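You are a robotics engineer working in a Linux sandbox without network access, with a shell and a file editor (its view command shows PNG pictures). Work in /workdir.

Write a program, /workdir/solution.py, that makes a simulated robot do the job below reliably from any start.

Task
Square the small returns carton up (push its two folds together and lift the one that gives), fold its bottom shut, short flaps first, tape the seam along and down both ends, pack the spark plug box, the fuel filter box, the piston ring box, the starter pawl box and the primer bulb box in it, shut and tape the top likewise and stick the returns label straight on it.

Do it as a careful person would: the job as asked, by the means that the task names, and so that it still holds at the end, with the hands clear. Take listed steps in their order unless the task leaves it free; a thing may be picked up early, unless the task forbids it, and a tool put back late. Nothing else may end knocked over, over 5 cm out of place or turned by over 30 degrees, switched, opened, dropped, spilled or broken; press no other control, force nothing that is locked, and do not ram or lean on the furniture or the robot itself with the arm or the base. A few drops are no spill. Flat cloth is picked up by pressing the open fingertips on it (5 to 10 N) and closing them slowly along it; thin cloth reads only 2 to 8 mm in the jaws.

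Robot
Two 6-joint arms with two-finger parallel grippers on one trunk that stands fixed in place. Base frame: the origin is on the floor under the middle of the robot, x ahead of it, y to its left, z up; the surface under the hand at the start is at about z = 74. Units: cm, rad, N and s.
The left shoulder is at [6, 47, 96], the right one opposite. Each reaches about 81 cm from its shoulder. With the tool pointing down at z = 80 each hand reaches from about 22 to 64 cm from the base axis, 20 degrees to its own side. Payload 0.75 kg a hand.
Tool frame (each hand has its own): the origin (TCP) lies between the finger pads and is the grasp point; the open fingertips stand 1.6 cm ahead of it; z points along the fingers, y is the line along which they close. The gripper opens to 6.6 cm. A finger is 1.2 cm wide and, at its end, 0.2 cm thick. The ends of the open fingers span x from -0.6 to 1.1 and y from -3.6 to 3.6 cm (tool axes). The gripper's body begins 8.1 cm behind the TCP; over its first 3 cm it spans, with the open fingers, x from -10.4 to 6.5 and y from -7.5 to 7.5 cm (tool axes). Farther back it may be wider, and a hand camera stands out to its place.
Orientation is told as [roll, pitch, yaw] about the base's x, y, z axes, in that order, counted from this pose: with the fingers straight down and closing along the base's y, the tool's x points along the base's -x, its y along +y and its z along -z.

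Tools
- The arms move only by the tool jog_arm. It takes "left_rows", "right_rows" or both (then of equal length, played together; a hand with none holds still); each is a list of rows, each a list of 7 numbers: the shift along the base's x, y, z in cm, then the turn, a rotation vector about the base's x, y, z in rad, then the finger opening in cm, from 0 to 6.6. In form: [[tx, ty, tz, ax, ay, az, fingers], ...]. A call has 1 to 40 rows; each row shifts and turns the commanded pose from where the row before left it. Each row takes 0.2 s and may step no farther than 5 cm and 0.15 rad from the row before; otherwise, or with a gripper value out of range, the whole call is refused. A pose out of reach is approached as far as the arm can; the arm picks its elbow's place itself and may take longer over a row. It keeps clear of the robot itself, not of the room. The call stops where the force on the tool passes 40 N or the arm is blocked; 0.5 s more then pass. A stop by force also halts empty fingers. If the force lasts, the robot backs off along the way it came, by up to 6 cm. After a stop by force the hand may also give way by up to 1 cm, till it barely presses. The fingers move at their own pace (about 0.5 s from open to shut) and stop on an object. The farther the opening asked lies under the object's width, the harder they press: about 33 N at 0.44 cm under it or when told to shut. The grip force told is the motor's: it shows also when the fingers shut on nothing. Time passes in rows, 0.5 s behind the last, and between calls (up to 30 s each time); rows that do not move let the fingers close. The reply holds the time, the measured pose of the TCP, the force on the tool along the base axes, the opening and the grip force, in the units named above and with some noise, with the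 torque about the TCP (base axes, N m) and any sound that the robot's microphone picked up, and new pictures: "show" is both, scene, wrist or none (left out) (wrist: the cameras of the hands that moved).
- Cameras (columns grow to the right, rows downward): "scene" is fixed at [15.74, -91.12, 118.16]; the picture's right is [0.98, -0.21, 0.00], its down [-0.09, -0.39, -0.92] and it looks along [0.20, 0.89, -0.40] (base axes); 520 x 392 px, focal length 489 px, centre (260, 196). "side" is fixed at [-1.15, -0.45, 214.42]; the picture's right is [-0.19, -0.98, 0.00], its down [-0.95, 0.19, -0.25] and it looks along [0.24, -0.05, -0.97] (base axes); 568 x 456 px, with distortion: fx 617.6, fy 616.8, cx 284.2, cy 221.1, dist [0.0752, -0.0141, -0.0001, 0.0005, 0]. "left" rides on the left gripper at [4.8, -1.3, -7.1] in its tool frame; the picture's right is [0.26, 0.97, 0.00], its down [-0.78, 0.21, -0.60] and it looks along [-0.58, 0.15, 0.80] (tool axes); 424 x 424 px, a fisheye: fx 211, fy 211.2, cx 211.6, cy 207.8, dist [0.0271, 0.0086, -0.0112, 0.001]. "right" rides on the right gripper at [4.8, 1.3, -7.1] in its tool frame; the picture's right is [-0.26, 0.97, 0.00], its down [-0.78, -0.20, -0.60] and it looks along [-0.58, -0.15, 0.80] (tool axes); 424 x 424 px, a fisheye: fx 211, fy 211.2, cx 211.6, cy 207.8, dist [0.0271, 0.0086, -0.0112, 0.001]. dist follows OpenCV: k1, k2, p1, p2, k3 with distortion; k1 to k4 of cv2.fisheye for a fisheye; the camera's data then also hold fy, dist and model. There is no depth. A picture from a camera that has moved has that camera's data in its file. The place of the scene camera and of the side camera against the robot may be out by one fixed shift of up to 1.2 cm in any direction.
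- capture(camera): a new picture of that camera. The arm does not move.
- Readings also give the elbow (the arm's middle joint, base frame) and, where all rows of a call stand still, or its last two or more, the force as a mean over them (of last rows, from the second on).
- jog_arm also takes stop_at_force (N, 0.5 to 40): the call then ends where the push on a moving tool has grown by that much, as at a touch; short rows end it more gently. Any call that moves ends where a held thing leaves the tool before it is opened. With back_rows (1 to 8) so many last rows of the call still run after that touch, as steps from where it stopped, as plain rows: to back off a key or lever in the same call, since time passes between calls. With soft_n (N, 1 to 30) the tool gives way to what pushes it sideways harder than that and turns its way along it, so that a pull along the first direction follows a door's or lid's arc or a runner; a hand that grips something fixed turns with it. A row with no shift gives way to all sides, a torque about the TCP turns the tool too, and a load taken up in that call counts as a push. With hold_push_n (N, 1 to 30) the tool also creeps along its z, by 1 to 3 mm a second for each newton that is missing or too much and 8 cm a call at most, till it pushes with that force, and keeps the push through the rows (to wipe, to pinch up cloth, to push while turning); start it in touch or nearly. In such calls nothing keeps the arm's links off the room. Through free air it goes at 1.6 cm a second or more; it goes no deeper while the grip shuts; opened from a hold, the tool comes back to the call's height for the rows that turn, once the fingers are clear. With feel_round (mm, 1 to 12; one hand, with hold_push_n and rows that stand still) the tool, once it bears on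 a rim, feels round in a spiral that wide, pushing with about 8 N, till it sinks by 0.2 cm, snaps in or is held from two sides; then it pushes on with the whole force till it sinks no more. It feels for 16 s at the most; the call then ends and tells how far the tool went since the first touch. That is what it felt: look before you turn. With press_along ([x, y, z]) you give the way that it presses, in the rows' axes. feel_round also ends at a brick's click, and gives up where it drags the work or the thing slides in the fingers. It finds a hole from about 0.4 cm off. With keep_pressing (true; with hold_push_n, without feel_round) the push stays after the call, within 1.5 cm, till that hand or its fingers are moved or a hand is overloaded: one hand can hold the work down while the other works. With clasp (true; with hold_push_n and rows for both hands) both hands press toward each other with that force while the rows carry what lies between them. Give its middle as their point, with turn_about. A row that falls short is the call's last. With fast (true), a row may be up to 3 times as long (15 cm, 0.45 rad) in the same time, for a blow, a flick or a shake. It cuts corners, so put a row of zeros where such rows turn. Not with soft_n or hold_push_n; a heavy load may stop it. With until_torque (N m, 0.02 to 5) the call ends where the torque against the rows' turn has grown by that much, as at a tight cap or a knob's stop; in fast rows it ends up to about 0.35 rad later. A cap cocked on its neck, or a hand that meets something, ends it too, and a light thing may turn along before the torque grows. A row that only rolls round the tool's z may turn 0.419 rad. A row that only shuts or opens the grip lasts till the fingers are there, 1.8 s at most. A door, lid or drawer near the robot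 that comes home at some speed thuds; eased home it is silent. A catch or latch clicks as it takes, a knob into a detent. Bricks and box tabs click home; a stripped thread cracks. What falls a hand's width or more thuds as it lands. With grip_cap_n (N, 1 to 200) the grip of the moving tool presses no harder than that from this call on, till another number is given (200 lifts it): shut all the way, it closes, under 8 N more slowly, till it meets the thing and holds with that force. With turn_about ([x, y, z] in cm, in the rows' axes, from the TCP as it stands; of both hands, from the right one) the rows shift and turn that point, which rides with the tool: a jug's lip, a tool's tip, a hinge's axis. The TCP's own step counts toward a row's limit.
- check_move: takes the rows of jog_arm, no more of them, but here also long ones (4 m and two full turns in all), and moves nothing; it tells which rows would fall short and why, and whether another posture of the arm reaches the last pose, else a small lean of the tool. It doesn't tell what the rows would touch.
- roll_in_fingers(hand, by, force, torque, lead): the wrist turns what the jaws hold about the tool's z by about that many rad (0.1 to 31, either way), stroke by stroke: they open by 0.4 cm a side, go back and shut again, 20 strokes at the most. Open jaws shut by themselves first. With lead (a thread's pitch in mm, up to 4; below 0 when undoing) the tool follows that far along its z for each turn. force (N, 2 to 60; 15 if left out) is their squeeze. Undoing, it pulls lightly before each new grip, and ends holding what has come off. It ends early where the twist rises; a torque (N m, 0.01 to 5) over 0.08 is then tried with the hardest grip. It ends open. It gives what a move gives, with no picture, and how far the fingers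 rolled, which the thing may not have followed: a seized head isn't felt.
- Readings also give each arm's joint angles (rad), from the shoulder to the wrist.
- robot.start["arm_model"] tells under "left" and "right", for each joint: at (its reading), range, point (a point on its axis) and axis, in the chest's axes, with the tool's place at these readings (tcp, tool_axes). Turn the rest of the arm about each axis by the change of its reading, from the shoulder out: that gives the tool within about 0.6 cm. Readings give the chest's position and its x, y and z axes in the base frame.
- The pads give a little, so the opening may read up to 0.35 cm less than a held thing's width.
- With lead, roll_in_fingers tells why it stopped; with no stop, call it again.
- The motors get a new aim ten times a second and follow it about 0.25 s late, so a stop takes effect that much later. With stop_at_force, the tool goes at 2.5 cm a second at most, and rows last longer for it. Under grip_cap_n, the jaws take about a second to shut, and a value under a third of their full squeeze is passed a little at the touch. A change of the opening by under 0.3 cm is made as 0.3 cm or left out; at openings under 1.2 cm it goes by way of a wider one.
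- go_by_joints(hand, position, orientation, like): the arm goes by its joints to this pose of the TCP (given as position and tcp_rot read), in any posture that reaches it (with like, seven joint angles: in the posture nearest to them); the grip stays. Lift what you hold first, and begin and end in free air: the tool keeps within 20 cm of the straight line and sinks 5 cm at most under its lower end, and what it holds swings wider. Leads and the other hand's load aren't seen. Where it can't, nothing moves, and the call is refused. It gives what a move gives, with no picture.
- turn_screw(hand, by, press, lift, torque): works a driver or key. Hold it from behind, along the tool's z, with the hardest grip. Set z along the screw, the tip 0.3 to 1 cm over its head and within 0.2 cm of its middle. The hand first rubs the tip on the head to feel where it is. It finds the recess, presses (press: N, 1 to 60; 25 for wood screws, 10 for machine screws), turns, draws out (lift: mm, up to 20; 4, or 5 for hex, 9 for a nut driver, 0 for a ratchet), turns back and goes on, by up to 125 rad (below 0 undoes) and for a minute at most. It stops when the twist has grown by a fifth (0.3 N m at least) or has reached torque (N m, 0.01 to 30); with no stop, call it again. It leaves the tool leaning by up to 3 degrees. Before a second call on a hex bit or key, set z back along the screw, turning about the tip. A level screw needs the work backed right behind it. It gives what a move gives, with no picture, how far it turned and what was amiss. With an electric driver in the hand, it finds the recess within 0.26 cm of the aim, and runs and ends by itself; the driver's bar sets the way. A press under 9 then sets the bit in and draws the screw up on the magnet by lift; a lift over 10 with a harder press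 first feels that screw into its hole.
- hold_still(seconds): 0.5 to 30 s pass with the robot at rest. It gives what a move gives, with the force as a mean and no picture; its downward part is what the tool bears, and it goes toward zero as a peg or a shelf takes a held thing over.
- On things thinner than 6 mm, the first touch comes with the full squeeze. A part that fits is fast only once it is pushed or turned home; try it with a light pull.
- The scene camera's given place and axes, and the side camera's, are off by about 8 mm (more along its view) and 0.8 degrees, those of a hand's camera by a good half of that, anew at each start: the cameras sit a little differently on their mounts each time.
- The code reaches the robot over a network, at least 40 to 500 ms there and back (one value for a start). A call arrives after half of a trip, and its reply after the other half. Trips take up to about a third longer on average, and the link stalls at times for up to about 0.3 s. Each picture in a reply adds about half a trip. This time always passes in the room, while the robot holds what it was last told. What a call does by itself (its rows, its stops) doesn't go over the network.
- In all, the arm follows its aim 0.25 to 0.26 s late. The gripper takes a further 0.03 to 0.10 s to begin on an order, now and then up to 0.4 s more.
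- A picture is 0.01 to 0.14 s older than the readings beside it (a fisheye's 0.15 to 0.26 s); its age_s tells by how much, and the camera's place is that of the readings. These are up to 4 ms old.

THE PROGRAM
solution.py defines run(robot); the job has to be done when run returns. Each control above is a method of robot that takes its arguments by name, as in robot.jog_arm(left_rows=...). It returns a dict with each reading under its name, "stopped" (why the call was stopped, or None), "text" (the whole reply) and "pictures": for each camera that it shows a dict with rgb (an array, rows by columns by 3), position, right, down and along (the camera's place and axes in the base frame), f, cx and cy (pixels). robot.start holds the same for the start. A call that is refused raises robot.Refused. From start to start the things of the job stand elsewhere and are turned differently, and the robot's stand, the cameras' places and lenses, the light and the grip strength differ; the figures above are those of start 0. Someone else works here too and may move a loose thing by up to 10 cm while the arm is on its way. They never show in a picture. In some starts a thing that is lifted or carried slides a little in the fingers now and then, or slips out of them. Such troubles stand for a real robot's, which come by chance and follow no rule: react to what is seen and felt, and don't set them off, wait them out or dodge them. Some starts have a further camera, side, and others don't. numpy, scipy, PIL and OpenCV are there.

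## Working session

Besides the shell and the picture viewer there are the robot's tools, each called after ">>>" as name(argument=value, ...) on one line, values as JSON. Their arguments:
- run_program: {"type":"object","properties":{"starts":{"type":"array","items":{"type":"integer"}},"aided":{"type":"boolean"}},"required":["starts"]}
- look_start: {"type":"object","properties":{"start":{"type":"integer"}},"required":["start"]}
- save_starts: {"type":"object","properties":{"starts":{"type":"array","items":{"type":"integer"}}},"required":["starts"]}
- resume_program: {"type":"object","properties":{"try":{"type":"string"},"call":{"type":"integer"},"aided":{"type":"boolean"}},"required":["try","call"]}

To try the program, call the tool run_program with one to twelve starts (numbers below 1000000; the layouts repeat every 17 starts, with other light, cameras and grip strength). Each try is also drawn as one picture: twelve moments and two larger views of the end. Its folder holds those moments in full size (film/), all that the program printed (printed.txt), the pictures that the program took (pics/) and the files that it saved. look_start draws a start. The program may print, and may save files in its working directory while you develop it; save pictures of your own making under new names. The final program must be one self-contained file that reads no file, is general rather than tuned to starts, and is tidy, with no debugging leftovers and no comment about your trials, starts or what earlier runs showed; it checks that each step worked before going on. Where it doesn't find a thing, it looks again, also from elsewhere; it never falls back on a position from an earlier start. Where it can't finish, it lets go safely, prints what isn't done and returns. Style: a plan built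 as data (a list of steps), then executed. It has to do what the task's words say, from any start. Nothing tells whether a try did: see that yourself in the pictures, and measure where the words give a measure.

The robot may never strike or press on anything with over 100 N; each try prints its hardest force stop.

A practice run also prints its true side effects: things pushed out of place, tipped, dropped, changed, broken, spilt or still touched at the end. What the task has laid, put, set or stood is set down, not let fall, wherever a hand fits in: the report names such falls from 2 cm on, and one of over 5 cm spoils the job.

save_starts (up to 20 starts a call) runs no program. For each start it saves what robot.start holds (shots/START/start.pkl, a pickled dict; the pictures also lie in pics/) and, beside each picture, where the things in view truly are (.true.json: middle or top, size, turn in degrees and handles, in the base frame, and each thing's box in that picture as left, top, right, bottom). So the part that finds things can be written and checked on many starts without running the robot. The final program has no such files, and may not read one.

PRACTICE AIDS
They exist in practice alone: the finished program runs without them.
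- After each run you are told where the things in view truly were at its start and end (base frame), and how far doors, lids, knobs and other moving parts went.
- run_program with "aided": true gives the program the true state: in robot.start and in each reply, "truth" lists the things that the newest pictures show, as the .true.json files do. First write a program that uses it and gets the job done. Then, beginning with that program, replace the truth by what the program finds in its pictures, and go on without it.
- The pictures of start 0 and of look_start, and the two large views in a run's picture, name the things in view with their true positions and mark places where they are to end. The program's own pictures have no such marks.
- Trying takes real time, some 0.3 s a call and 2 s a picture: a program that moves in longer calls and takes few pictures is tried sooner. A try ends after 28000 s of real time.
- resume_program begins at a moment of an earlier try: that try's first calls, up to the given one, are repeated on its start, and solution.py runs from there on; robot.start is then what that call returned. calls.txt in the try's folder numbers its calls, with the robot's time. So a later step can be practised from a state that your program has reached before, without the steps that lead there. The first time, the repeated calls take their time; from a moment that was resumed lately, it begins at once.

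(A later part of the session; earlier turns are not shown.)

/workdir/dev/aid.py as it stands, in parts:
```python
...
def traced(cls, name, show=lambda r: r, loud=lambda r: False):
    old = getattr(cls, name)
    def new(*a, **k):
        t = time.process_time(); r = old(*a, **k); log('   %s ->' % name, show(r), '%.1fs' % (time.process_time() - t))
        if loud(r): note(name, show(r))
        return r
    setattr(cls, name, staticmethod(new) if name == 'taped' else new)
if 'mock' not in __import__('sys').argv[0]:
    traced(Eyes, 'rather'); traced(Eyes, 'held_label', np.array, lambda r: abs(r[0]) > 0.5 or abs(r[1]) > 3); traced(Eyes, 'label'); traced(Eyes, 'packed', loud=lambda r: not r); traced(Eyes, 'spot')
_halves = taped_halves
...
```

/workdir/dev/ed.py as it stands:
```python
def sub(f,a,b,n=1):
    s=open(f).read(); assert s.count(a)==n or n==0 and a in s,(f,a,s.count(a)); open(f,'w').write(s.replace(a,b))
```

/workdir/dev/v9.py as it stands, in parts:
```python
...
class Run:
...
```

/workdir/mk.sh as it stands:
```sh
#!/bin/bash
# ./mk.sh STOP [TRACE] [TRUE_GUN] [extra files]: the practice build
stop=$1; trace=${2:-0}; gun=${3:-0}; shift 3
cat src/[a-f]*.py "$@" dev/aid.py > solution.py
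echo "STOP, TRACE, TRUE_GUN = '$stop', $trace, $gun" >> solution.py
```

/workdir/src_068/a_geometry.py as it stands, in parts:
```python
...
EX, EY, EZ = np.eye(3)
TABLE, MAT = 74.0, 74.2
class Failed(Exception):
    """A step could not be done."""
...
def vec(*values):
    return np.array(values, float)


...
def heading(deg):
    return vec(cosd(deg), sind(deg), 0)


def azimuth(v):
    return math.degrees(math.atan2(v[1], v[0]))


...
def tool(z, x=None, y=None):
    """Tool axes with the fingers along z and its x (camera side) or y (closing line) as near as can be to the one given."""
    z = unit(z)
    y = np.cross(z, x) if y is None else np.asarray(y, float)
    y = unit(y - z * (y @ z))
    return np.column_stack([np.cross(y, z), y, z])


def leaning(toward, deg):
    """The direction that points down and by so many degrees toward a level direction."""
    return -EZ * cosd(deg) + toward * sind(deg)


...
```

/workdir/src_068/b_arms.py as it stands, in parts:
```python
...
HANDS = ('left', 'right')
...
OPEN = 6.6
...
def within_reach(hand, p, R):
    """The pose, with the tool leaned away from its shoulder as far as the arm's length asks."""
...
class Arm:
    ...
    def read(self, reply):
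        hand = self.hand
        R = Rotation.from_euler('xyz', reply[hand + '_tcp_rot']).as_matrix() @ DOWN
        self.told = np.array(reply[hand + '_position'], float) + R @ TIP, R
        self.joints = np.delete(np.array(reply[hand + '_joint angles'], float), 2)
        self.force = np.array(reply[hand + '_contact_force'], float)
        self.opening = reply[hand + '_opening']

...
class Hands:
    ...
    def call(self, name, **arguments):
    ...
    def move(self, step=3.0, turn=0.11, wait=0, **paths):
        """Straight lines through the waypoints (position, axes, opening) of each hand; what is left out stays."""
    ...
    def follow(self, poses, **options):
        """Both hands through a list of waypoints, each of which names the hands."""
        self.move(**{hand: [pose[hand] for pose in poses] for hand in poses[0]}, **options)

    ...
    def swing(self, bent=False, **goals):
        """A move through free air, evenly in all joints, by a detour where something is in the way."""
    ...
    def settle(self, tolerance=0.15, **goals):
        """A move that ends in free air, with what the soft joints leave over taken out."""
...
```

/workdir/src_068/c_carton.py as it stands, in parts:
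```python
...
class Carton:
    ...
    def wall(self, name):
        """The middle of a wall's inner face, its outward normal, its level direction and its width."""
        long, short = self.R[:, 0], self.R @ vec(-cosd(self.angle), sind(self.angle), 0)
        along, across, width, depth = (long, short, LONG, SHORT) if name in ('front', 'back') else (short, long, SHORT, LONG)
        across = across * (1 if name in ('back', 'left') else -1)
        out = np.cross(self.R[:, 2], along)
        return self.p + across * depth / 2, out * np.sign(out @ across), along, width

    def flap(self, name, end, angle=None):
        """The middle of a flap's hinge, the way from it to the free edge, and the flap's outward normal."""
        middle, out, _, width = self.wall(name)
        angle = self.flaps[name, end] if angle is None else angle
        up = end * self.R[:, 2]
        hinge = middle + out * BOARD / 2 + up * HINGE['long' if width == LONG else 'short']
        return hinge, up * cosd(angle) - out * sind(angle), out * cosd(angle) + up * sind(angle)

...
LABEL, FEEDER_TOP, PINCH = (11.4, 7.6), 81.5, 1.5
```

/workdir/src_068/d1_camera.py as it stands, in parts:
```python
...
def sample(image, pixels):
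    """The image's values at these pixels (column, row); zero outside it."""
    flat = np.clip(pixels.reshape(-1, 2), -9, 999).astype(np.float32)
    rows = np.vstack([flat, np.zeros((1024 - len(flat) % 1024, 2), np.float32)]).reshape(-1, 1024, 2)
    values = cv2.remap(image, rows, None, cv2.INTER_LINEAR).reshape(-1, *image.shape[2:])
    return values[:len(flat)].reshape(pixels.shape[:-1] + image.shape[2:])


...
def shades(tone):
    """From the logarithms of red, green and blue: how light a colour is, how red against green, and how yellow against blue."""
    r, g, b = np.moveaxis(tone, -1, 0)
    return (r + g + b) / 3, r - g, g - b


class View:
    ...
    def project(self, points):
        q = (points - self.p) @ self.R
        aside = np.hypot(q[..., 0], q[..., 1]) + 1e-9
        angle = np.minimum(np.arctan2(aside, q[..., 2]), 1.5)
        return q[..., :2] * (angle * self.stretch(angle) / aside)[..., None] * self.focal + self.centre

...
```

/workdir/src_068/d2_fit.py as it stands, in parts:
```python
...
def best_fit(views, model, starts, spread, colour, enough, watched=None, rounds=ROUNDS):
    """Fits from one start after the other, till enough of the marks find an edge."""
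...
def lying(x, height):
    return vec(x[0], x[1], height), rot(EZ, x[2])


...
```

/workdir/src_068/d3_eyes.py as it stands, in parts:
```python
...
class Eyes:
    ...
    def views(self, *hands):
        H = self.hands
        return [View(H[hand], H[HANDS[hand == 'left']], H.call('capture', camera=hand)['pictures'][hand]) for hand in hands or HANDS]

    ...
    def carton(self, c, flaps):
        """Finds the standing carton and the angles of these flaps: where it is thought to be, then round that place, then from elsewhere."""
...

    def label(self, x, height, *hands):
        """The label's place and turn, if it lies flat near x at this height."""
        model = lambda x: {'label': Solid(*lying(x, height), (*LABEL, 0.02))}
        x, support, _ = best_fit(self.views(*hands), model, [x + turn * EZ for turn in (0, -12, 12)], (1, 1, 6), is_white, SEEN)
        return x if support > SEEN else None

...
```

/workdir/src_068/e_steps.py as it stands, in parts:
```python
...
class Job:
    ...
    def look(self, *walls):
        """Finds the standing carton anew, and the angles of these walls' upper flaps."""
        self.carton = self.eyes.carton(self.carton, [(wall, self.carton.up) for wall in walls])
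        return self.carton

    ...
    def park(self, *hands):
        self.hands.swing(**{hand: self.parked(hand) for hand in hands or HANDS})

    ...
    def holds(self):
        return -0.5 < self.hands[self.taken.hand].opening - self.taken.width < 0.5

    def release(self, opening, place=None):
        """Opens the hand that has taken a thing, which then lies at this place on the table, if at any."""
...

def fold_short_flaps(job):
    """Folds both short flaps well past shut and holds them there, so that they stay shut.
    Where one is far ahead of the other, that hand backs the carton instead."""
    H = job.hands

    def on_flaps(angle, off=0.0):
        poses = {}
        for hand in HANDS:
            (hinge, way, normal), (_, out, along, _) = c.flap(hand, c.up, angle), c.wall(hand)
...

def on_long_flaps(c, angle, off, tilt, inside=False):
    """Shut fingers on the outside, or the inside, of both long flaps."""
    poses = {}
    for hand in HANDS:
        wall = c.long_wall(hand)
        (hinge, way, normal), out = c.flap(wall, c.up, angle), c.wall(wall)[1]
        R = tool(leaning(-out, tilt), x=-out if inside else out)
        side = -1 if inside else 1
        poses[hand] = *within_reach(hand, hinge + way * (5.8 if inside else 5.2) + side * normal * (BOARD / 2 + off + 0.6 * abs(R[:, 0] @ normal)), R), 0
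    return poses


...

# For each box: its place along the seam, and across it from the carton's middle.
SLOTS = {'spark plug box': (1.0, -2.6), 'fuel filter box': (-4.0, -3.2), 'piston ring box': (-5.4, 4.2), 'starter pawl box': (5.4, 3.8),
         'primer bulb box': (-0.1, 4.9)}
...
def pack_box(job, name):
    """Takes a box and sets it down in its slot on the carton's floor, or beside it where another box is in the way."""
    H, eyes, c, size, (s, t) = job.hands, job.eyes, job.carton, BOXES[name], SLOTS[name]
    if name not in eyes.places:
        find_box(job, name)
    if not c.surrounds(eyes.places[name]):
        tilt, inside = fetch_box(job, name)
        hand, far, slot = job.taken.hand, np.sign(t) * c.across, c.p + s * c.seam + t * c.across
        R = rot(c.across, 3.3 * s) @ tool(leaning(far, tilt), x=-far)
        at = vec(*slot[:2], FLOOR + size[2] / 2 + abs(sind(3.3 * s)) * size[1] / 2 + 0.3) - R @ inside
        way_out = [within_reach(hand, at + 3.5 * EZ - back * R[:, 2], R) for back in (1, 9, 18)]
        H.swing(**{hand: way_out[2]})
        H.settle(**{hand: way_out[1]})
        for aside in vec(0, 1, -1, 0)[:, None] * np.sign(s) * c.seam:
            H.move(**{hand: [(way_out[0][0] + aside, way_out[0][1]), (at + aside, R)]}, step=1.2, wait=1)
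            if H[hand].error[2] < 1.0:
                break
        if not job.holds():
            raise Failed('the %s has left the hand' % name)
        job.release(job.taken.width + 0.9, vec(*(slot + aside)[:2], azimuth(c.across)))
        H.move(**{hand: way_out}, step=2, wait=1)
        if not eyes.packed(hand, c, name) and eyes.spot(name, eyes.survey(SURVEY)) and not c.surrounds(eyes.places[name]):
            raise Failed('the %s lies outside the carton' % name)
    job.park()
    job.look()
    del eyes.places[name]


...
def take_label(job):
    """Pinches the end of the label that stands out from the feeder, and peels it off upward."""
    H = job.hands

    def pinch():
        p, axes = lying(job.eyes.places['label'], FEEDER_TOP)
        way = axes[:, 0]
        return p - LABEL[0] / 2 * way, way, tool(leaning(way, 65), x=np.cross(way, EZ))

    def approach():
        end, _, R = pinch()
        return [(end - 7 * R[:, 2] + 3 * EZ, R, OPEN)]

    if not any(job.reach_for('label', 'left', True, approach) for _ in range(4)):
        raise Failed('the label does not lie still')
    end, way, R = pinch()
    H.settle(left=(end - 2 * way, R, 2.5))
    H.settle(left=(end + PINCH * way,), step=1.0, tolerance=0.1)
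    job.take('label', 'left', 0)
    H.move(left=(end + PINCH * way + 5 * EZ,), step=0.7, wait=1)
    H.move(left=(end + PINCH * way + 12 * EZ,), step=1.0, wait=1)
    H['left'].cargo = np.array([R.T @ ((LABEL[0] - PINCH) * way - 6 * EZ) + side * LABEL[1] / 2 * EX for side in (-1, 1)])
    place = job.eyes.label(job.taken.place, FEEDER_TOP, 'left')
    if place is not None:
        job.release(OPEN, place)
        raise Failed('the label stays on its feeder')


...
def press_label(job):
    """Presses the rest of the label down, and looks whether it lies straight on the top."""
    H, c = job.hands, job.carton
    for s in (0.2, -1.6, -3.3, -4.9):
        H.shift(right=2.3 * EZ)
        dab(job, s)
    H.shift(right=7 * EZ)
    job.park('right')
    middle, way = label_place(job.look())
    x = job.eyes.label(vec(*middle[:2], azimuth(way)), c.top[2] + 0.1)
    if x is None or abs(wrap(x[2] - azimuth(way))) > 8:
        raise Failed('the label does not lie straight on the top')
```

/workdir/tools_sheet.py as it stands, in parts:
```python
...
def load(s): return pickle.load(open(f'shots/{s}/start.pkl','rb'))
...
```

```bash
cd /workdir && cat dev/ed.py && cat > /tmp/e1.py <<'EOF'
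exec(open('/workdir/dev/ed.py').read())
s=open('/workdir/src/e_steps.py').read()
a=s.index('def fold_short_flaps'); b=s.index('def on_long_flaps')
s=s[:a]+'''def on_short_flaps(c, folding, angle, off=0.0):
    """The shut fingers of the folding hands on the outside of their short flaps. Any other hand backs the carton below its flap."""
    poses = {}
    for hand in HANDS:
        (hinge, way, normal), (_, out, along, _) = c.flap(hand, c.up, angle), c.wall(hand)
        away = along * np.sign(along @ c.across)
        at, tilt = hinge - 1.5 * EZ + out * (0.5 + off), 35
        if hand in folding:
            at, tilt = hinge + way * np.interp(angle, (10, 70), (5.3, 3.7)) + normal * (0.35 + off), np.interp(angle, (0, 60, 90, 150), (35, 22, 22, 2))
        poses[hand] = *within_reach(hand, at + away * 1.5, tool(leaning(-out, tilt) + 0.15 * away, x=-away)), 0
    return poses


def bend_short_flaps(job, folding, goal, seconds):
    """Bends these hands' short flaps inward to an angle, holds them there, and looks how far they spring back."""
    H, c = job.hands, job.carton
    start = min(c.flaps[hand, c.up] for hand in folding)
    H.swing(**{hand: (*within_reach(hand, p + 7 * EZ, R), 0) for hand, (p, R, _) in on_short_flaps(c, folding, start, 2.5).items()})
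    H.settle(**on_short_flaps(c, folding, start, 2.5))
    H.follow([on_short_flaps(c, folding, angle) for angle in np.linspace(start, goal, 14)], step=1.0, wait=1)
    H.call('hold_still', seconds=seconds)
    H.follow([on_short_flaps(c, folding, angle) for angle in np.linspace(goal, goal / 2, 6)] + [on_short_flaps(c, folding, goal / 2, 1.5)], step=1.5)
    H.move(**{hand: within_reach(hand, H[hand].aim[0] + 8 * EZ, H[hand].aim[1]) for hand in HANDS})
    job.park()
    c.flaps.update({(hand, c.up): 0.56 * goal for hand in folding})
    job.look(*HANDS)


def fold_short_flaps(job):
    """Creases one short flap after the other while the free hand keeps the carton from sliding.
    Then folds both well past shut and holds them there, so that they stay shut."""
    angle = lambda hand: job.carton.flaps[hand, job.carton.up]
    for goal in (158, 162, 165, 168):
        for hand in HANDS:
            if angle(hand) < 40:
                bend_short_flaps(job, [hand], 108, 3)
        if min(map(angle, HANDS)) >= 40:
            bend_short_flaps(job, HANDS, goal, 30)
        if min(map(angle, HANDS)) > 87:
            return
    raise Failed('the short flaps do not stay shut')


'''+s[b:]
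open('/workdir/src/e_steps.py','w').write(s)
f='/workdir/src/e_steps.py'
sub(f,"""# For each box: its place along the seam, and across it from the carton's middle.
SLOTS = {'spark plug box': (1.0, -2.6), 'fuel filter box': (-4.0, -3.2), 'piston ring box': (-5.4, 4.2), 'starter pawl box': (5.4, 3.8),""",
"""# For each box: its place along the seam, and across it from the carton's middle. The tall ones stand clear of the short flaps' swing.
SLOTS = {'spark plug box': (1.6, -2.6), 'fuel filter box': (-3.2, -3.2), 'piston ring box': (-5.4, 4.2), 'starter pawl box': (5.6, 3.8),""")
sub(f,"""                break
        if not job.holds():
            raise Failed('the %s has left the hand' % name)
        job.release(job.taken.width + 0.9, vec(*(slot + aside)[:2], azimuth(c.across)))
""","""                break
        if not job.holds():
            raise Failed('the %s has left the hand' % name)
        if aside.any() and size[2] > 3:
            H.move(**{hand: (at, R)}, step=0.5, wait=1)
        job.release(job.taken.width + 0.9, vec(*(H[hand].aim[0] + R @ inside)[:2], azimuth(c.across)))
""")
sub(f,"""    place = job.eyes.label(job.taken.place, FEEDER_TOP, 'left')
    if place is not None:
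        job.release(OPEN, place)
        raise Failed('the label stays on its feeder')
""","""    if not job.eyes.feeder_empty(job.taken.place):
        job.release(OPEN, job.taken.place)
        raise Failed('the label stays on its feeder')
""")
sub(f,"""job.eyes.label(vec(*middle[:2], azimuth(way)), c.top[2] + 0.1)""","""job.eyes.label(vec(*middle[:2], azimuth(way)), c.top[2] + 0.1)""")
f='/workdir/src/d3_eyes.py'
sub(f,'''    def label(self, x, height, *hands):''','''    def feeder_empty(self, x):
        """Whether the feeder's dark top shows where the label lay, as against the table round it."""
        (view,), (p, R) = self.views('left'), lying(x, FEEDER_TOP)
        top = [p + R @ vec(along, aside, 0) for along in range(-1, 6) for aside in range(-3, 4)]
        table = [vec(*p[:2], TABLE) + R @ (16 * heading(way)) for way in range(70, 291, 5)]
        top, table = (shades(sample(view.tone, view.project(np.array(points))))[0] for points in (top, table))
        return np.percentile(top, 40) < np.percentile(table, 70) - 0.35

    def label(self, x, height):''')
sub(f,"best_fit(self.views(*hands), model, [x + turn * EZ for turn in (0, -12, 12)]","best_fit(self.views(), model, [x + turn * EZ for turn in (0, -12, 12)]")
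EOF
python /tmp/e1.py && cat > dev/t10.py <<'EOF'
exec(open('/workdir/dev/v9.py').read())
for d in sorted(glob.glob('/workdir/runs/06[1-3]_start*')):
    run,st=int(d.split('/')[-1][:3]),int(d.split('start')[-1])
    if not os.path.exists(d+'/views.pkl'): continue
    V,looks,shift=pickle.load(open(d+'/views.pkl','rb'))
    ns=[n for n,v in V.items() if v['step']=='label1' and v['hand']=='left']
    L=[l for l in looks if l['kind']=='thing' and l['name']=='label']
    if not ns or not L: continue
    r=Run(run,st); p,R=lying(L[0]['found'],FEEDER_TOP)
    out=[]
    for n in ns[:2]:
        view=r.view(n)
        top = [p + R @ vec(along, aside, 0) for along in range(-1, 6) for aside in range(-3, 4)]
        table = [vec(*p[:2], TABLE) + R @ (16 * heading(way)) for way in range(70, 291, 5)]
        top, table = (shades(sample(view.tone, view.project(np.array(points))))[0] for points in (top, table))
        out.append('%.2f-%.2f=%.2f'%(np.percentile(top, 40), np.percentile(table, 70),np.percentile(top, 40)- np.percentile(table, 70)))
    print(run,st,*out)
EOF
python dev/t10.py
```

```text
def sub(f,a,b,n=1):
    s=open(f).read(); assert s.count(a)==n or n==0 and a in s,(f,a,s.count(a)); open(f,'w').write(s.replace(a,b))
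61 1 5.45-5.19=0.26 4.56-3.70=0.86
61 11 5.45-5.12=0.33 4.65-4.05=0.61
61 7 5.51-5.21=0.29 4.70-4.10=0.60
62 1 5.40-5.14=0.26 4.79-3.95=0.84
62 20 5.54-5.24=0.30 4.80-4.08=0.72
62 26 5.53-5.21=0.32 4.75-3.86=0.89
63 34 5.40-5.04=0.36 4.60-4.09=0.51
63 39 5.57-5.24=0.33 4.71-3.95=0.76
63 40 5.49-5.15=0.34 4.61-3.72=0.88
63 44 5.56-5.32=0.24 4.67-3.84=0.83
63 47 5.48-5.13=0.34 4.67-4.24=0.43
63 48 5.45-5.09=0.36 4.58-3.87=0.71
63 49 5.57-5.51=0.06 5.57-3.51=2.05
```

```bash
cd /workdir && python - <<'EOF'
s=open('dev/t10.py').read()
a=s.index("        table = [vec"); b=s.index("    print(run")
s=s[:a]+'''        light=shades(view.tone)[0]; top=sample(light,view.project(np.array(top)))
        out.append('%.2f %s'%(np.percentile(top, 40), np.percentile(top, 40)-np.percentile(light,(80,90,95))))
'''+s[b:]
open('dev/t10.py','w').write(s)
EOF
python dev/t10.py; grep -n -A8 "^def shades\|^def sample" src/d1_camera.py; python - <<'EOF'
import cv2,numpy as np
im=np.log(cv2.imread('/workdir/runs/069_start51/pics/720_left.png').astype(float)+10).mean(-1)
print(np.percentile(im,(80,90,95)), np.median(im[120:160,270:300]))
EOF
```

```text
61 1 5.45 [0.38 0.22 0.11] 4.56 [-0.23 -0.47 -0.6 ]
61 11 5.45 [0.35 0.27 0.12] 4.65 [-0.4  -0.55 -0.71]
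61 7 5.51 [0.32 0.27 0.14] 4.70 [-0.4  -0.49 -0.63]
62 1 5.40 [0.34 0.24 0.13] 4.79 [-0.24 -0.47 -0.58]
62 20 5.54 [0.35 0.29 0.18] 4.80 [-0.25 -0.44 -0.61]
62 26 5.53 [0.33 0.24 0.09] 4.75 [-0.3  -0.56 -0.69]
63 34 5.40 [0.35 0.23 0.12] 4.60 [-0.37 -0.62 -0.73]
63 39 5.57 [0.36 0.28 0.14] 4.71 [-0.34 -0.48 -0.65]
63 40 5.49 [0.36 0.22 0.11] 4.61 [-0.2  -0.4  -0.53]
63 44 5.56 [0.31 0.2  0.1 ] 4.67 [-0.29 -0.5  -0.65]
63 47 5.48 [0.38 0.23 0.11] 4.67 [-0.39 -0.6  -0.72]
63 48 5.45 [0.37 0.28 0.17] 4.58 [-0.3  -0.53 -0.7 ]
63 49 5.57 [ 0.05  0.01 -0.01] 5.57 [0.42 0.21 0.05]
6:def sample(image, pixels):
7-    """The image's values at these pixels (column, row); zero outside it."""
8-    flat = np.clip(pixels.reshape(-1, 2), -9, 999).astype(np.float32)
9-    rows = np.vstack([flat, np.zeros((1024 - len(flat) % 1024, 2), np.float32)]).reshape(-1, 1024, 2)
10-    values = cv2.remap(image, rows, None, cv2.INTER_LINEAR).reshape(-1, *image.shape[2:])
11-    return values[:len(flat)].reshape(pixels.shape[:-1] + image.shape[2:])
12-
13-
14-def ramp(value, zero, one):
--
18:def shades(tone):
19-    """From the logarithms of red, green and blue: how light a colour is, how red against green, and how yellow against blue."""
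20-    r, g, b = np.moveaxis(tone, -1, 0)
21-    return (r + g + b) / 3, r - g, g - b
22-
23-
24-class View:
25-    """A picture of a hand's fisheye camera, and where that camera truly was."""
26-
[5.08907269 5.33793848 5.47867481] 4.773096806177808
```

```bash
cd /workdir && cat > /tmp/e2.py <<'EOF'
exec(open('/workdir/dev/ed.py').read())
f='/workdir/src/d3_eyes.py'
s=open(f).read(); a=s.index('    def feeder_empty'); b=s.index('    def label(self')
s=s[:a]+'''    def feeder_empty(self, x):
        """Whether the feeder's dark top shows where the white label lay."""
        (view,), (p, R) = self.views('left'), lying(x, FEEDER_TOP)
        light, top = shades(view.tone)[0], np.array([p + R @ vec(along, aside, 0) for along in range(-1, 6) for aside in range(-3, 4)])
        return np.percentile(sample(light, view.project(top)), 40) < np.percentile(light, 95) - 0.3

'''+s[b:]
open(f,'w').write(s)
sub('/workdir/dev/aid.py',"traced(Eyes, 'rather');","traced(Eyes, 'rather'); traced(Eyes, 'feeder_empty');")
EOF
python /tmp/e2.py; cat dry.sh; grep -n "label" mock.py dev/mock*.py 2>/dev/null | cut -c1-220
```

```text
for l in ${@:-1 2 3 4 5 6 7 8 9 10 11}; do echo $l; done | xargs -P 2 -I{} sh -c 'echo "{}: $(python mock.py {} 2>&1 | tail -4 | sed -E "s/[a-z0-9]+\[lim1\.[0-9]\] //g")"'
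mock.py:25:Eyes.held_label=lambda self,way:(0,0); Eyes.packed=lambda *a:True
mock.py:26:Eyes.label=lambda self,x,h,*hands: None if hands else x
mock.py:36:            if n!='flat carton' and Log.step[:4] not in n and not (n=='tape gun' and Log.step[:3]=='tap') and not (n=='label' and 'label' in Log.step):
```

```bash
cd /workdir && sed -i 's/^Eyes.label=lambda self,x,h,\*hands: None if hands else x/Eyes.label=lambda self,x,h: x; Eyes.feeder_empty=lambda *a: True/' mock.py && ./mk.sh none 0 0 && time sh dry.sh 1 3 | cut -c1-900
```

```text
3: open[label1.5; prime1.1] square[lim1.4; plat0.3] tape1[ok|.........; ok|ok; lim1.3] over[prime1.2] spark[grasp 1.2 0 24 -8 ] starter[grasp 1.2 180 24 8 ; plat1.2] tape2[ok|.........; ok|ok; lim1.3] END label3 #479 t1178
1: open[tape 1.0; spark0.6; prime1.0] stand[spark0.6] tape1[ok|.........; ok|ok; lim1.3] over[prime1.3] spark[label1.1] fuel[grasp 1.2 189 24 -8 ] primer[grasp 1.2 0 18 0 ] short2[lim0.1] tape2[ok|.........; ok|ok; lim1.3] END label3 #475 t1178
real	0m16.716s
user	0m32.889s
sys	0m0.059s
```

>>> run_program(starts=[51,53,62,63,64,65,66,67,69,71,74,76], aided=true)

```text
start 51: the program ran to its end; ended at 1686 s after 844 calls; force stops 0; side effects: none; picture: runs/070_start51/film.png
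truly, at the start (base frame, cm): small returns carton middle [45.1, 3.2, 74.4], turned -96.0 degrees; spark plug box middle [31.5, 33.0, 75.3], turned 164.0 degrees; small returns carton inside top [40.7, 3.6, 82.0], turned -96.0 degrees; fuel filter box middle [41.8, 29.2, 75.7], turned -172.0 degrees; piston ring box middle [31.0, -32.0, 75.0], turned -162.0 degrees; starter pawl box middle [32.7, -45.3, 75.2], turned -3.0 degrees; primer bulb box middle [44.4, -26.9, 75.6], turned -94.0 degrees; returns label middle [57.5, 33.2, 81.5], turned -53.0 degrees; small returns carton back bottom flap middle [34.8, -10.9, 75.3], turned to 0.0 degrees (shut 90.0, open 0.0); small returns carton back wall middle [43.6, -11.8, 75.3], turned to 178.0 degrees (shut 90.0, open 0.0); small returns carton back top flap middle [52.5, -12.6, 75.3], turned to 0.0 degrees (shut 90.0, open 0.0); small returns carton left bottom flap middle [37.0, 7.5, 75.0], turned to 0.0 degrees (shut 90.0, open 0.0); small returns carton front bottom flap middle [36.2, 4.0, 74.4], turned to 0.0 degrees (shut 90.0, open 0.0); small returns carton left wall middle [45.4, 6.6, 75.0], turned to 2.0 degrees (shut 90.0, open 0.0); red tape gun middle [53.4, -31.1, 76.9], turned 10.0 degrees; small returns carton front top flap middle [53.9, 2.3, 74.4], turned to 0.0 degrees (shut 90.0, open 0.0)
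truly, at the end (base frame, cm): small returns carton middle [45.2, 7.7, 79.4], turned -58.0 degrees; spark plug box middle [41.8, 3.3, 75.8], turned 31.0 degrees; small returns carton inside top [38.7, 3.7, 75.0], turned -58.0 degrees; fuel filter box middle [40.0, 7.7, 76.5], turned -146.0 degrees; piston ring box middle [31.8, 5.8, 75.9], turned 123.0 degrees; starter pawl box middle [38.9, -3.3, 76.1], turned 40.0 degrees; primer bulb box middle [34.3, 0.8, 76.1], turned 122.0 degrees; returns label middle [36.2, 2.0, 84.7], turned -148.0 degrees; small returns carton left top flap middle [35.1, 9.8, 83.9], turned to 92.8 degrees (shut 90.0, open 0.0); small returns carton left wall middle [32.9, 12.9, 79.4], turned to 87.5 degrees (shut 90.0, open 0.0); small returns carton back top flap middle [35.7, 1.1, 84.5], turned to 90.3 degrees (shut 90.0, open 0.0); small returns carton right top flap middle [42.6, -2.9, 84.1], turned to 90.0 degrees (shut 90.0, open 0.0); small returns carton front top flap middle [41.9, 5.7, 84.5], turned to 90.3 degrees (shut 90.0, open 0.0); small returns carton back wall middle [32.5, -0.9, 79.4], turned to 92.5 degrees (shut 90.0, open 0.0); small returns carton right wall middle [44.7, -6.1, 79.4], turned to 87.5 degrees (shut 90.0, open 0.0); small returns carton left bottom flap middle [35.1, 9.8, 74.7], turned to 89.7 degrees (shut 90.0, open 0.0)
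truly, parts that move: small returns carton back bottom flap turns from 90 (shut) to 0 (open) degrees: 0 at the start, -1.6 to 90.4 on the way, 90 at the end; small returns carton back wall turns from 90 (shut) to 0 (open) degrees: 178 at the start, 45.9 to 178 on the way, 92.5 at the end; small returns carton back top flap turns from 90 (shut) to 0 (open) degrees: 0 at the start, -54.5 to 90.4 on the way, 90.3 at the end; small returns carton left bottom flap turns from 90 (shut) to 0 (open) degrees: 0 at the start, 0 to 154.4 on the way, 89.7 at the end; small returns carton front bottom flap turns from 90 (shut) to 0 (open) degrees: 0 at the start, 0 to 90.5 on the way, 90 at the end; small returns carton left wall turns from 90 (shut) to 0 (open) degrees: 2 at the start, 2 to 134.1 on the way, 87.5 at the end; small returns carton front top flap turns from 90 (shut) to 0 (open) degrees: 0 at the start, -47.7 to 90.4 on the way, 90.3 at the end; small returns carton left top flap turns from 90 (shut) to 0 (open) degrees: 0 at the start, 0 to 153.4 on the way, 92.8 at the end
Trying to tape the top seam: the tape gun has slid in the fingers.
ready[mat [43.  1.]] stand[a73] square[a98] short1[/4/1; /4/57; MISSEEN [0.6 0.4] yaw-1 ang7 flap5 s0.37; /57/57; /94/93] long1[/51/52] tape1[GUN MISSEEN [ 0.2 -0.5  0.3] s0.37; ok|###......; ok|ok] spread[/-25/-22] spark[moved spark  [ -1.3  -5.3 177.7]] short2[/54/0; MISSEEN [ 0.  -0.1] yaw0 ang-0 flap-5 s0.52; /54/56; /88/93] long2[/53/52; MISSEEN [ 0.1 -0.1] yaw-0 ang-0 flap12 s0.49] tape2[GUN MISSEEN [-0.1 -0.2  1.3] s0.22; gun slid [-0.4 -0.3  1.8]; GUN MISSEEN [-0.1 -0.2  1.2] s0.22; gun slid [-0.5 -0.3  1.9]; GUN MISSEEN [ 0.2 -0.5  0.1] s0.30; gun slid [ 0.5 -0.5 -1.4]; ok|####.....; ok|ok] END label3 #844 t1686

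start 53: the program ran to its end; ended at 1692 s after 804 calls; force stops 0; side effects: none; picture: runs/070_start53/film.png
truly, at the start (base frame, cm): spark plug box middle [42.3, 27.4, 75.3], turned 0.0 degrees; small returns carton inside top [40.1, 5.0, 82.0], turned -104.0 degrees; fuel filter box middle [36.3, 40.3, 75.7], turned 101.0 degrees; piston ring box middle [32.3, -28.7, 75.0], turned -71.0 degrees; starter pawl box middle [37.2, -44.3, 75.2], turned -83.0 degrees; primer bulb box middle [41.4, -25.3, 75.6], turned -69.0 degrees; returns label middle [57.6, 35.9, 81.5], turned -70.0 degrees; small returns carton back bottom flap middle [32.2, -8.4, 75.3], turned to 0.0 degrees (shut 90.0, open 0.0); small returns carton back wall middle [40.8, -10.6, 75.3], turned to 178.0 degrees (shut 90.0, open 0.0); small returns carton right bottom flap middle [31.7, -11.9, 74.6], turned to -0.0 degrees (shut 90.0, open 0.0); small returns carton right wall middle [39.9, -14.0, 74.6], turned to 2.0 degrees (shut 90.0, open 0.0); small returns carton front bottom flap middle [35.8, 6.1, 74.4], turned to 0.0 degrees (shut 90.0, open 0.0); small returns carton back top flap middle [49.4, -12.8, 75.3], turned to 0.0 degrees (shut 90.0, open 0.0); small returns carton right top flap middle [48.2, -16.1, 74.6], turned to -0.0 degrees (shut 90.0, open 0.0); small returns carton left bottom flap middle [37.0, 9.4, 75.0], turned to 0.0 degrees (shut 90.0, open 0.0); small returns carton left wall middle [45.3, 7.3, 75.0], turned to 2.0 degrees (shut 90.0, open 0.0)
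truly, at the end (base frame, cm): small returns carton middle [48.6, 7.2, 79.4], turned -57.0 degrees; spark plug box middle [45.3, 2.8, 75.8], turned -147.0 degrees; small returns carton inside top [42.1, 3.1, 75.0], turned -57.0 degrees; fuel filter box middle [42.6, 8.2, 76.6], turned -147.0 degrees; piston ring box middle [35.6, 5.2, 75.9], turned -147.0 degrees; starter pawl box middle [42.0, -4.1, 76.1], turned -147.0 degrees; primer bulb box middle [38.0, 0.0, 76.1], turned 33.0 degrees; returns label middle [39.5, 1.1, 84.7], turned -149.0 degrees; small returns carton left top flap middle [38.5, 9.1, 84.0], turned to 91.2 degrees (shut 90.0, open 0.0); small returns carton back top flap middle [39.2, 0.5, 84.5], turned to 90.3 degrees (shut 90.0, open 0.0); small returns carton left wall middle [36.3, 12.2, 79.4], turned to 87.6 degrees (shut 90.0, open 0.0); small returns carton right top flap middle [46.2, -3.5, 84.1], turned to 90.0 degrees (shut 90.0, open 0.0); small returns carton back wall middle [36.0, -1.6, 79.4], turned to 92.4 degrees (shut 90.0, open 0.0); small returns carton front top flap middle [45.4, 5.2, 84.5], turned to 90.2 degrees (shut 90.0, open 0.0); small returns carton right wall middle [48.3, -6.6, 79.4], turned to 87.6 degrees (shut 90.0, open 0.0); small returns carton left bottom flap middle [38.5, 9.1, 74.7], turned to 89.7 degrees (shut 90.0, open 0.0)
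truly, parts that move: small returns carton back bottom flap turns from 90 (shut) to 0 (open) degrees: 0 at the start, -1.5 to 90.4 on the way, 90 at the end; small returns carton back wall turns from 90 (shut) to 0 (open) degrees: 178 at the start, 45.9 to 178 on the way, 92.4 at the end; small returns carton right bottom flap turns from 90 (shut) to 0 (open) degrees: -0 at the start, -0 to 153 on the way, 89.7 at the end; small returns carton right wall turns from 90 (shut) to 0 (open) degrees: 2 at the start, 2 to 134.1 on the way, 87.6 at the end; small returns carton front bottom flap turns from 90 (shut) to 0 (open) degrees: 0 at the start, 0 to 90.4 on the way, 90 at the end; small returns carton back top flap turns from 90 (shut) to 0 (open) degrees: 0 at the start, -47.7 to 90.4 on the way, 90.3 at the end; small returns carton right top flap turns from 90 (shut) to 0 (open) degrees: -0 at the start, -0 to 145.3 on the way, 90 at the end; small returns carton left bottom flap turns from 90 (shut) to 0 (open) degrees: 0 at the start, 0 to 147.5 on the way, 89.7 at the end
ready[mat [48.  1.]] open[THING MISSEEN flat carton [ 0.5 -0.2  0.2]] stand[a72] square[a98] short1[/51/0; /51/54; /84/91; /86/92; /97/97] long1[/48/52] tape1[ok|###......; gun slid [ 0.7 -0.4  1.6]; ok|ok] spread[/-20/-22] short2[/56/0; /56/54; /89/92] long2[/53/49] tape2[gun slid [-0.4 -0.   1.6]; ok|####.....; gun slid [ 0.2 -0.2  1.3]; ok|ok] END label3 #804 t1692

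start 62: the program ran to its end; ended at 1409 s after 695 calls; force stops 0; side effects: none; picture: runs/070_start62/film.png
truly, at the start (base frame, cm): spark plug box middle [37.8, 33.6, 75.3], turned 152.0 degrees; small returns carton inside top [37.6, 4.0, 82.0], turned -70.0 degrees; fuel filter box middle [48.3, 31.3, 75.7], turned 54.0 degrees; piston ring box middle [34.4, -22.8, 75.1], turned 41.0 degrees; starter pawl box middle [36.2, -46.4, 75.2], turned -115.0 degrees; primer bulb box middle [46.8, -27.2, 75.6], turned -101.0 degrees; returns label middle [58.9, 33.6, 81.5], turned -72.0 degrees; small returns carton back bottom flap middle [38.6, -11.6, 75.3], turned to 0.0 degrees (shut 90.0, open 0.0); small returns carton right bottom flap middle [40.1, -14.8, 74.6], turned to -0.0 degrees (shut 90.0, open 0.0); small returns carton back wall middle [46.9, -8.6, 75.3], turned to 178.0 degrees (shut 90.0, open 0.0); small returns carton right wall middle [48.1, -11.9, 74.6], turned to 2.0 degrees (shut 90.0, open 0.0); small returns carton back top flap middle [55.3, -5.6, 75.3], turned to 0.0 degrees (shut 90.0, open 0.0); small returns carton front bottom flap middle [33.5, 2.5, 74.4], turned to 0.0 degrees (shut 90.0, open 0.0); small returns carton left bottom flap middle [32.6, 5.9, 75.0], turned to 0.0 degrees (shut 90.0, open 0.0); small returns carton right top flap middle [56.1, -9.0, 74.6], turned to -0.0 degrees (shut 90.0, open 0.0); small returns carton left wall middle [40.6, 8.8, 75.0], turned to 2.0 degrees (shut 90.0, open 0.0)
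truly, at the end (base frame, cm): small returns carton middle [31.1, 1.3, 79.4], turned 125.0 degrees; spark plug box middle [35.0, 5.0, 75.8], turned -146.0 degrees; small returns carton inside top [37.4, 5.7, 75.0], turned 125.0 degrees; fuel filter box middle [36.3, 1.7, 76.5], turned -144.0 degrees; piston ring box middle [44.1, 3.5, 75.9], turned -54.0 degrees; starter pawl box middle [36.7, 13.1, 76.1], turned 36.0 degrees; primer bulb box middle [41.4, 8.4, 76.1], turned -55.0 degrees; returns label middle [58.9, 33.6, 81.5], turned -72.0 degrees; small returns carton right top flap middle [32.8, 12.6, 86.4], turned to 53.7 degrees (shut 90.0, open 0.0); small returns carton back top flap middle [44.7, 11.3, 88.0], turned to -23.4 degrees (shut 90.0, open 0.0); small returns carton front top flap middle [30.0, 0.5, 88.1], turned to -20.9 degrees (shut 90.0, open 0.0); small returns carton left top flap middle [43.6, -3.3, 87.9], turned to 1.1 degrees (shut 90.0, open 0.0); small returns carton right wall middle [30.9, 15.1, 79.4], turned to 88.0 degrees (shut 90.0, open 0.0); small returns carton back wall middle [43.5, 10.4, 79.4], turned to 92.0 degrees (shut 90.0, open 0.0); small returns carton left wall middle [43.7, -3.3, 79.4], turned to 88.0 degrees (shut 90.0, open 0.0); small returns carton right bottom flap middle [33.2, 12.0, 74.7], turned to 89.7 degrees (shut 90.0, open 0.0)
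truly, parts that move: small returns carton back bottom flap turns from 90 (shut) to 0 (open) degrees: 0 at the start, -1.5 to 90.3 on the way, 90 at the end; small returns carton right bottom flap turns from 90 (shut) to 0 (open) degrees: -0 at the start, -0 to 148.4 on the way, 89.7 at the end; small returns carton back wall turns from 90 (shut) to 0 (open) degrees: 178 at the start, 45.9 to 178 on the way, 92 at the end; small returns carton right wall turns from 90 (shut) to 0 (open) degrees: 2 at the start, 2 to 134.1 on the way, 88 at the end; small returns carton back top flap turns from 90 (shut) to 0 (open) degrees: 0 at the start, -51.6 to 1.2 on the way, -23.4 at the end; small returns carton front bottom flap turns from 90 (shut) to 0 (open) degrees: 0 at the start, -0.1 to 90.4 on the way, 90.2 at the end; small returns carton left bottom flap turns from 90 (shut) to 0 (open) degrees: 0 at the start, 0 to 143.6 on the way, 89.7 at the end; small returns carton right top flap turns from 90 (shut) to 0 (open) degrees: -0 at the start, -0 to 95.5 on the way, 53.7 at the end
Trying to fold the short top flaps: the left hand cannot get there.
Trying to fold the short top flaps: the left hand cannot get there.
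Trying to fold the short top flaps: the left hand cannot get there.
ready[mat [47.  1.]] stand[a73] square[a98] short1[/52/0; /52/54; /92/94] long1[/51/49] tape1[...######|###......; ...######|###......; ok|###......; ok|ok] spread[/-24/-19] 
GAVE UP short2 #693: /54/0; /54/2; /54/2; /54/1 END short2 #695 t1409

start 63: the program ran to its end; ended at 1567 s after 797 calls; force stops 0; side effects: none; picture: runs/070_start63/film.png
truly, at the start (base frame, cm): spark plug box middle [33.7, 37.6, 75.3], turned 95.0 degrees; small returns carton inside top [42.5, 4.1, 82.0], turned -99.0 degrees; fuel filter box middle [43.1, 39.8, 75.7], turned 118.0 degrees; piston ring box middle [33.6, -28.5, 75.0], turned -3.0 degrees; starter pawl box middle [36.0, -36.9, 75.2], turned -170.0 degrees; primer bulb box middle [35.7, -45.6, 75.6], turned 133.0 degrees; returns label middle [62.3, 34.2, 81.5], turned -98.0 degrees; small returns carton back bottom flap middle [35.7, -10.0, 75.3], turned to 0.0 degrees (shut 90.0, open 0.0); small returns carton back wall middle [44.4, -11.4, 75.3], turned to 178.0 degrees (shut 90.0, open 0.0); small returns carton right bottom flap middle [35.5, -13.5, 74.6], turned to -0.0 degrees (shut 90.0, open 0.0); small returns carton right wall middle [43.8, -14.9, 74.6], turned to 2.0 degrees (shut 90.0, open 0.0); small returns carton right top flap middle [52.2, -16.3, 74.6], turned to -0.0 degrees (shut 90.0, open 0.0); small returns carton back top flap middle [53.2, -12.9, 75.3], turned to 0.0 degrees (shut 90.0, open 0.0); small returns carton front bottom flap middle [38.1, 4.8, 74.4], turned to 0.0 degrees (shut 90.0, open 0.0); small returns carton left bottom flap middle [39.0, 8.2, 75.0], turned to 0.0 degrees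 (shut 90.0, open 0.0); small returns carton left wall middle [47.4, 6.8, 75.0], turned to 2.0 degrees (shut 90.0, open 0.0)
truly, at the end (base frame, cm): small returns carton middle [48.6, 7.0, 79.4], turned -58.0 degrees; spark plug box middle [45.0, 3.1, 75.8], turned -148.0 degrees; small returns carton inside top [42.1, 3.0, 75.0], turned -58.0 degrees; fuel filter box middle [43.4, 7.2, 76.5], turned -146.0 degrees; piston ring box middle [35.6, 5.6, 75.9], turned -57.0 degrees; starter pawl box middle [41.9, -4.0, 76.1], turned -147.0 degrees; returns label middle [39.7, 1.0, 84.7], turned -147.0 degrees; small returns carton left top flap middle [38.4, 9.1, 83.9], turned to 92.9 degrees (shut 90.0, open 0.0); small returns carton back top flap middle [39.0, 0.5, 84.5], turned to 90.4 degrees (shut 90.0, open 0.0); small returns carton left wall middle [36.3, 12.3, 79.4], turned to 87.9 degrees (shut 90.0, open 0.0); small returns carton right top flap middle [46.0, -3.6, 84.0], turned to 92.0 degrees (shut 90.0, open 0.0); small returns carton front top flap middle [45.3, 5.0, 84.5], turned to 90.3 degrees (shut 90.0, open 0.0); small returns carton back wall middle [35.8, -1.5, 79.4], turned to 92.1 degrees (shut 90.0, open 0.0); small returns carton right wall middle [48.1, -6.7, 79.4], turned to 87.9 degrees (shut 90.0, open 0.0); small returns carton left bottom flap middle [38.4, 9.1, 74.7], turned to 89.7 degrees (shut 90.0, open 0.0); small returns carton back bottom flap middle [39.0, 0.5, 74.4], turned to 90.0 degrees (shut 90.0, open 0.0)
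truly, parts that move: small returns carton back bottom flap turns from 90 (shut) to 0 (open) degrees: 0 at the start, -1.5 to 90.4 on the way, 90 at the end; small returns carton back wall turns from 90 (shut) to 0 (open) degrees: 178 at the start, 46.9 to 178 on the way, 92.1 at the end; small returns carton right bottom flap turns from 90 (shut) to 0 (open) degrees: -0 at the start, -0 to 152.8 on the way, 89.7 at the end; small returns carton right wall turns from 90 (shut) to 0 (open) degrees: 2 at the start, 2 to 133.1 on the way, 87.9 at the end; small returns carton right top flap turns from 90 (shut) to 0 (open) degrees: -0 at the start, -0 to 151.7 on the way, 92 at the end; small returns carton back top flap turns from 90 (shut) to 0 (open) degrees: 0 at the start, -48.7 to 90.4 on the way, 90.4 at the end; small returns carton front bottom flap turns from 90 (shut) to 0 (open) degrees: 0 at the start, 0 to 90.4 on the way, 90 at the end; small returns carton left bottom flap turns from 90 (shut) to 0 (open) degrees: 0 at the start, 0 to 145.5 on the way, 89.7 at the end
Trying to tape the bottom seam: stopped in row 15 (right hand): the held thing left the tool; the commanded pose is now the measured one.
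ready[mat [47.  1.]] stand[a72] square[a97] short1[/54/0; /54/54; /84/93; /94/95] long1[/53/52] tape1[ok|###......; #253 stopped in row 15 (right hand): the held thing left the tool ; 59,-29,1,77,-0,0; .....####|ok; moved tape g [5.4 1.4 1.7]; ok|ok] spread[/-22/-22] short2[/56/0; MISSEEN [ 0.1 -0.1] yaw0 ang0 flap-5 s0.48; /56/54; /84/93; /92/93] long2[/53/50] tape2[GUN MISSEEN [ 0.2 -0.4  0.8] s0.48; ok|###.....#; ok|ok] END label3 #797 t1567

start 64: the program ran to its end; ended at 1120 s after 585 calls; force stops 1, the hardest at 40 N; side effects: none; picture: runs/070_start64/film.png
truly, at the start (base frame, cm): small returns carton middle [44.2, 4.6, 74.4], turned -74.0 degrees; spark plug box middle [33.6, 31.4, 75.3], turned 58.0 degrees; small returns carton inside top [39.9, 3.4, 82.0], turned -74.0 degrees; fuel filter box middle [47.8, 33.1, 75.7], turned 40.0 degrees; piston ring box middle [34.9, -24.6, 75.0], turned 81.0 degrees; starter pawl box middle [35.5, -43.7, 75.2], turned -138.0 degrees; primer bulb box middle [37.3, -32.5, 75.6], turned 146.0 degrees; returns label middle [61.8, 31.7, 81.5], turned -59.0 degrees; small returns carton left wall middle [43.3, 8.0, 75.0], turned to 2.0 degrees (shut 90.0, open 0.0); small returns carton left bottom flap middle [35.1, 5.7, 75.0], turned to 0.0 degrees (shut 90.0, open 0.0); small returns carton left top flap middle [51.4, 10.3, 75.0], turned to 0.0 degrees (shut 90.0, open 0.0); small returns carton back bottom flap middle [39.7, -12.2, 75.3], turned to 0.0 degrees (shut 90.0, open 0.0); small returns carton front bottom flap middle [35.7, 2.2, 74.4], turned to 0.0 degrees (shut 90.0, open 0.0); small returns carton front top flap middle [52.8, 7.0, 74.4], turned to 0.0 degrees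 (shut 90.0, open 0.0); small returns carton back wall middle [48.3, -9.8, 75.3], turned to 178.0 degrees (shut 90.0, open 0.0); label feeder middle [64.1, 33.0, 77.7], turned -59.0 degrees
truly, at the end (base frame, cm): small returns carton middle [33.4, -0.8, 79.4], turned 118.0 degrees; spark plug box middle [37.1, 3.1, 75.9], turned 29.0 degrees; small returns carton inside top [40.2, 2.8, 75.0], turned 118.0 degrees; fuel filter box middle [39.1, -1.1, 76.6], turned -151.0 degrees; piston ring box middle [46.4, 0.2, 75.9], turned 119.0 degrees; starter pawl box middle [40.3, 10.1, 76.1], turned 28.0 degrees; primer bulb box middle [44.6, 5.4, 76.2], turned 118.0 degrees; returns label middle [61.8, 31.7, 81.5], turned -59.0 degrees; small returns carton right top flap middle [36.3, 10.2, 86.4], turned to 53.8 degrees (shut 90.0, open 0.0); small returns carton front top flap middle [32.2, -1.5, 88.1], turned to -21.2 degrees (shut 90.0, open 0.0); small returns carton left top flap middle [45.3, -6.6, 87.9], turned to 3.4 degrees (shut 90.0, open 0.0); small returns carton back top flap middle [48.1, 7.8, 87.9], turned to -26.2 degrees (shut 90.0, open 0.0); small returns carton right wall middle [34.7, 12.9, 79.4], turned to 87.9 degrees (shut 90.0, open 0.0); small returns carton left wall middle [45.4, -6.8, 79.4], turned to 87.9 degrees (shut 90.0, open 0.0); small returns carton right bottom flap middle [36.6, 9.6, 74.8], turned to 89.9 degrees (shut 90.0, open 0.0); small returns carton back wall middle [46.7, 7.0, 79.4], turned to 92.1 degrees (shut 90.0, open 0.0)
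truly, parts that move: small returns carton left wall turns from 90 (shut) to 0 (open) degrees: 2 at the start, 2 to 132.5 on the way, 87.9 at the end; small returns carton left bottom flap turns from 90 (shut) to 0 (open) degrees: 0 at the start, 0 to 151.7 on the way, 89.9 at the end; small returns carton left top flap turns from 90 (shut) to 0 (open) degrees: 0 at the start, 0 to 11.5 on the way, 3.4 at the end; small returns carton back bottom flap turns from 90 (shut) to 0 (open) degrees: 0 at the start, -4.7 to 90.4 on the way, 90 at the end; small returns carton front bottom flap turns from 90 (shut) to 0 (open) degrees: 0 at the start, -0.4 to 90.4 on the way, 90.2 at the end; small returns carton front top flap turns from 90 (shut) to 0 (open) degrees: 0 at the start, -47.6 to 1.3 on the way, -21.2 at the end; small returns carton back wall turns from 90 (shut) to 0 (open) degrees: 178 at the start, 47.5 to 178 on the way, 92.1 at the end; small returns carton back top flap turns from 90 (shut) to 0 (open) degrees: 0 at the start, -56.6 to 1.2 on the way, -26.2 at the end
Trying to push the flat carton open: stopped in row 7 (right hand): the force on the tool passed its limit at 40 N (the readings are from after the stop); the commanded pose is now the measured one.
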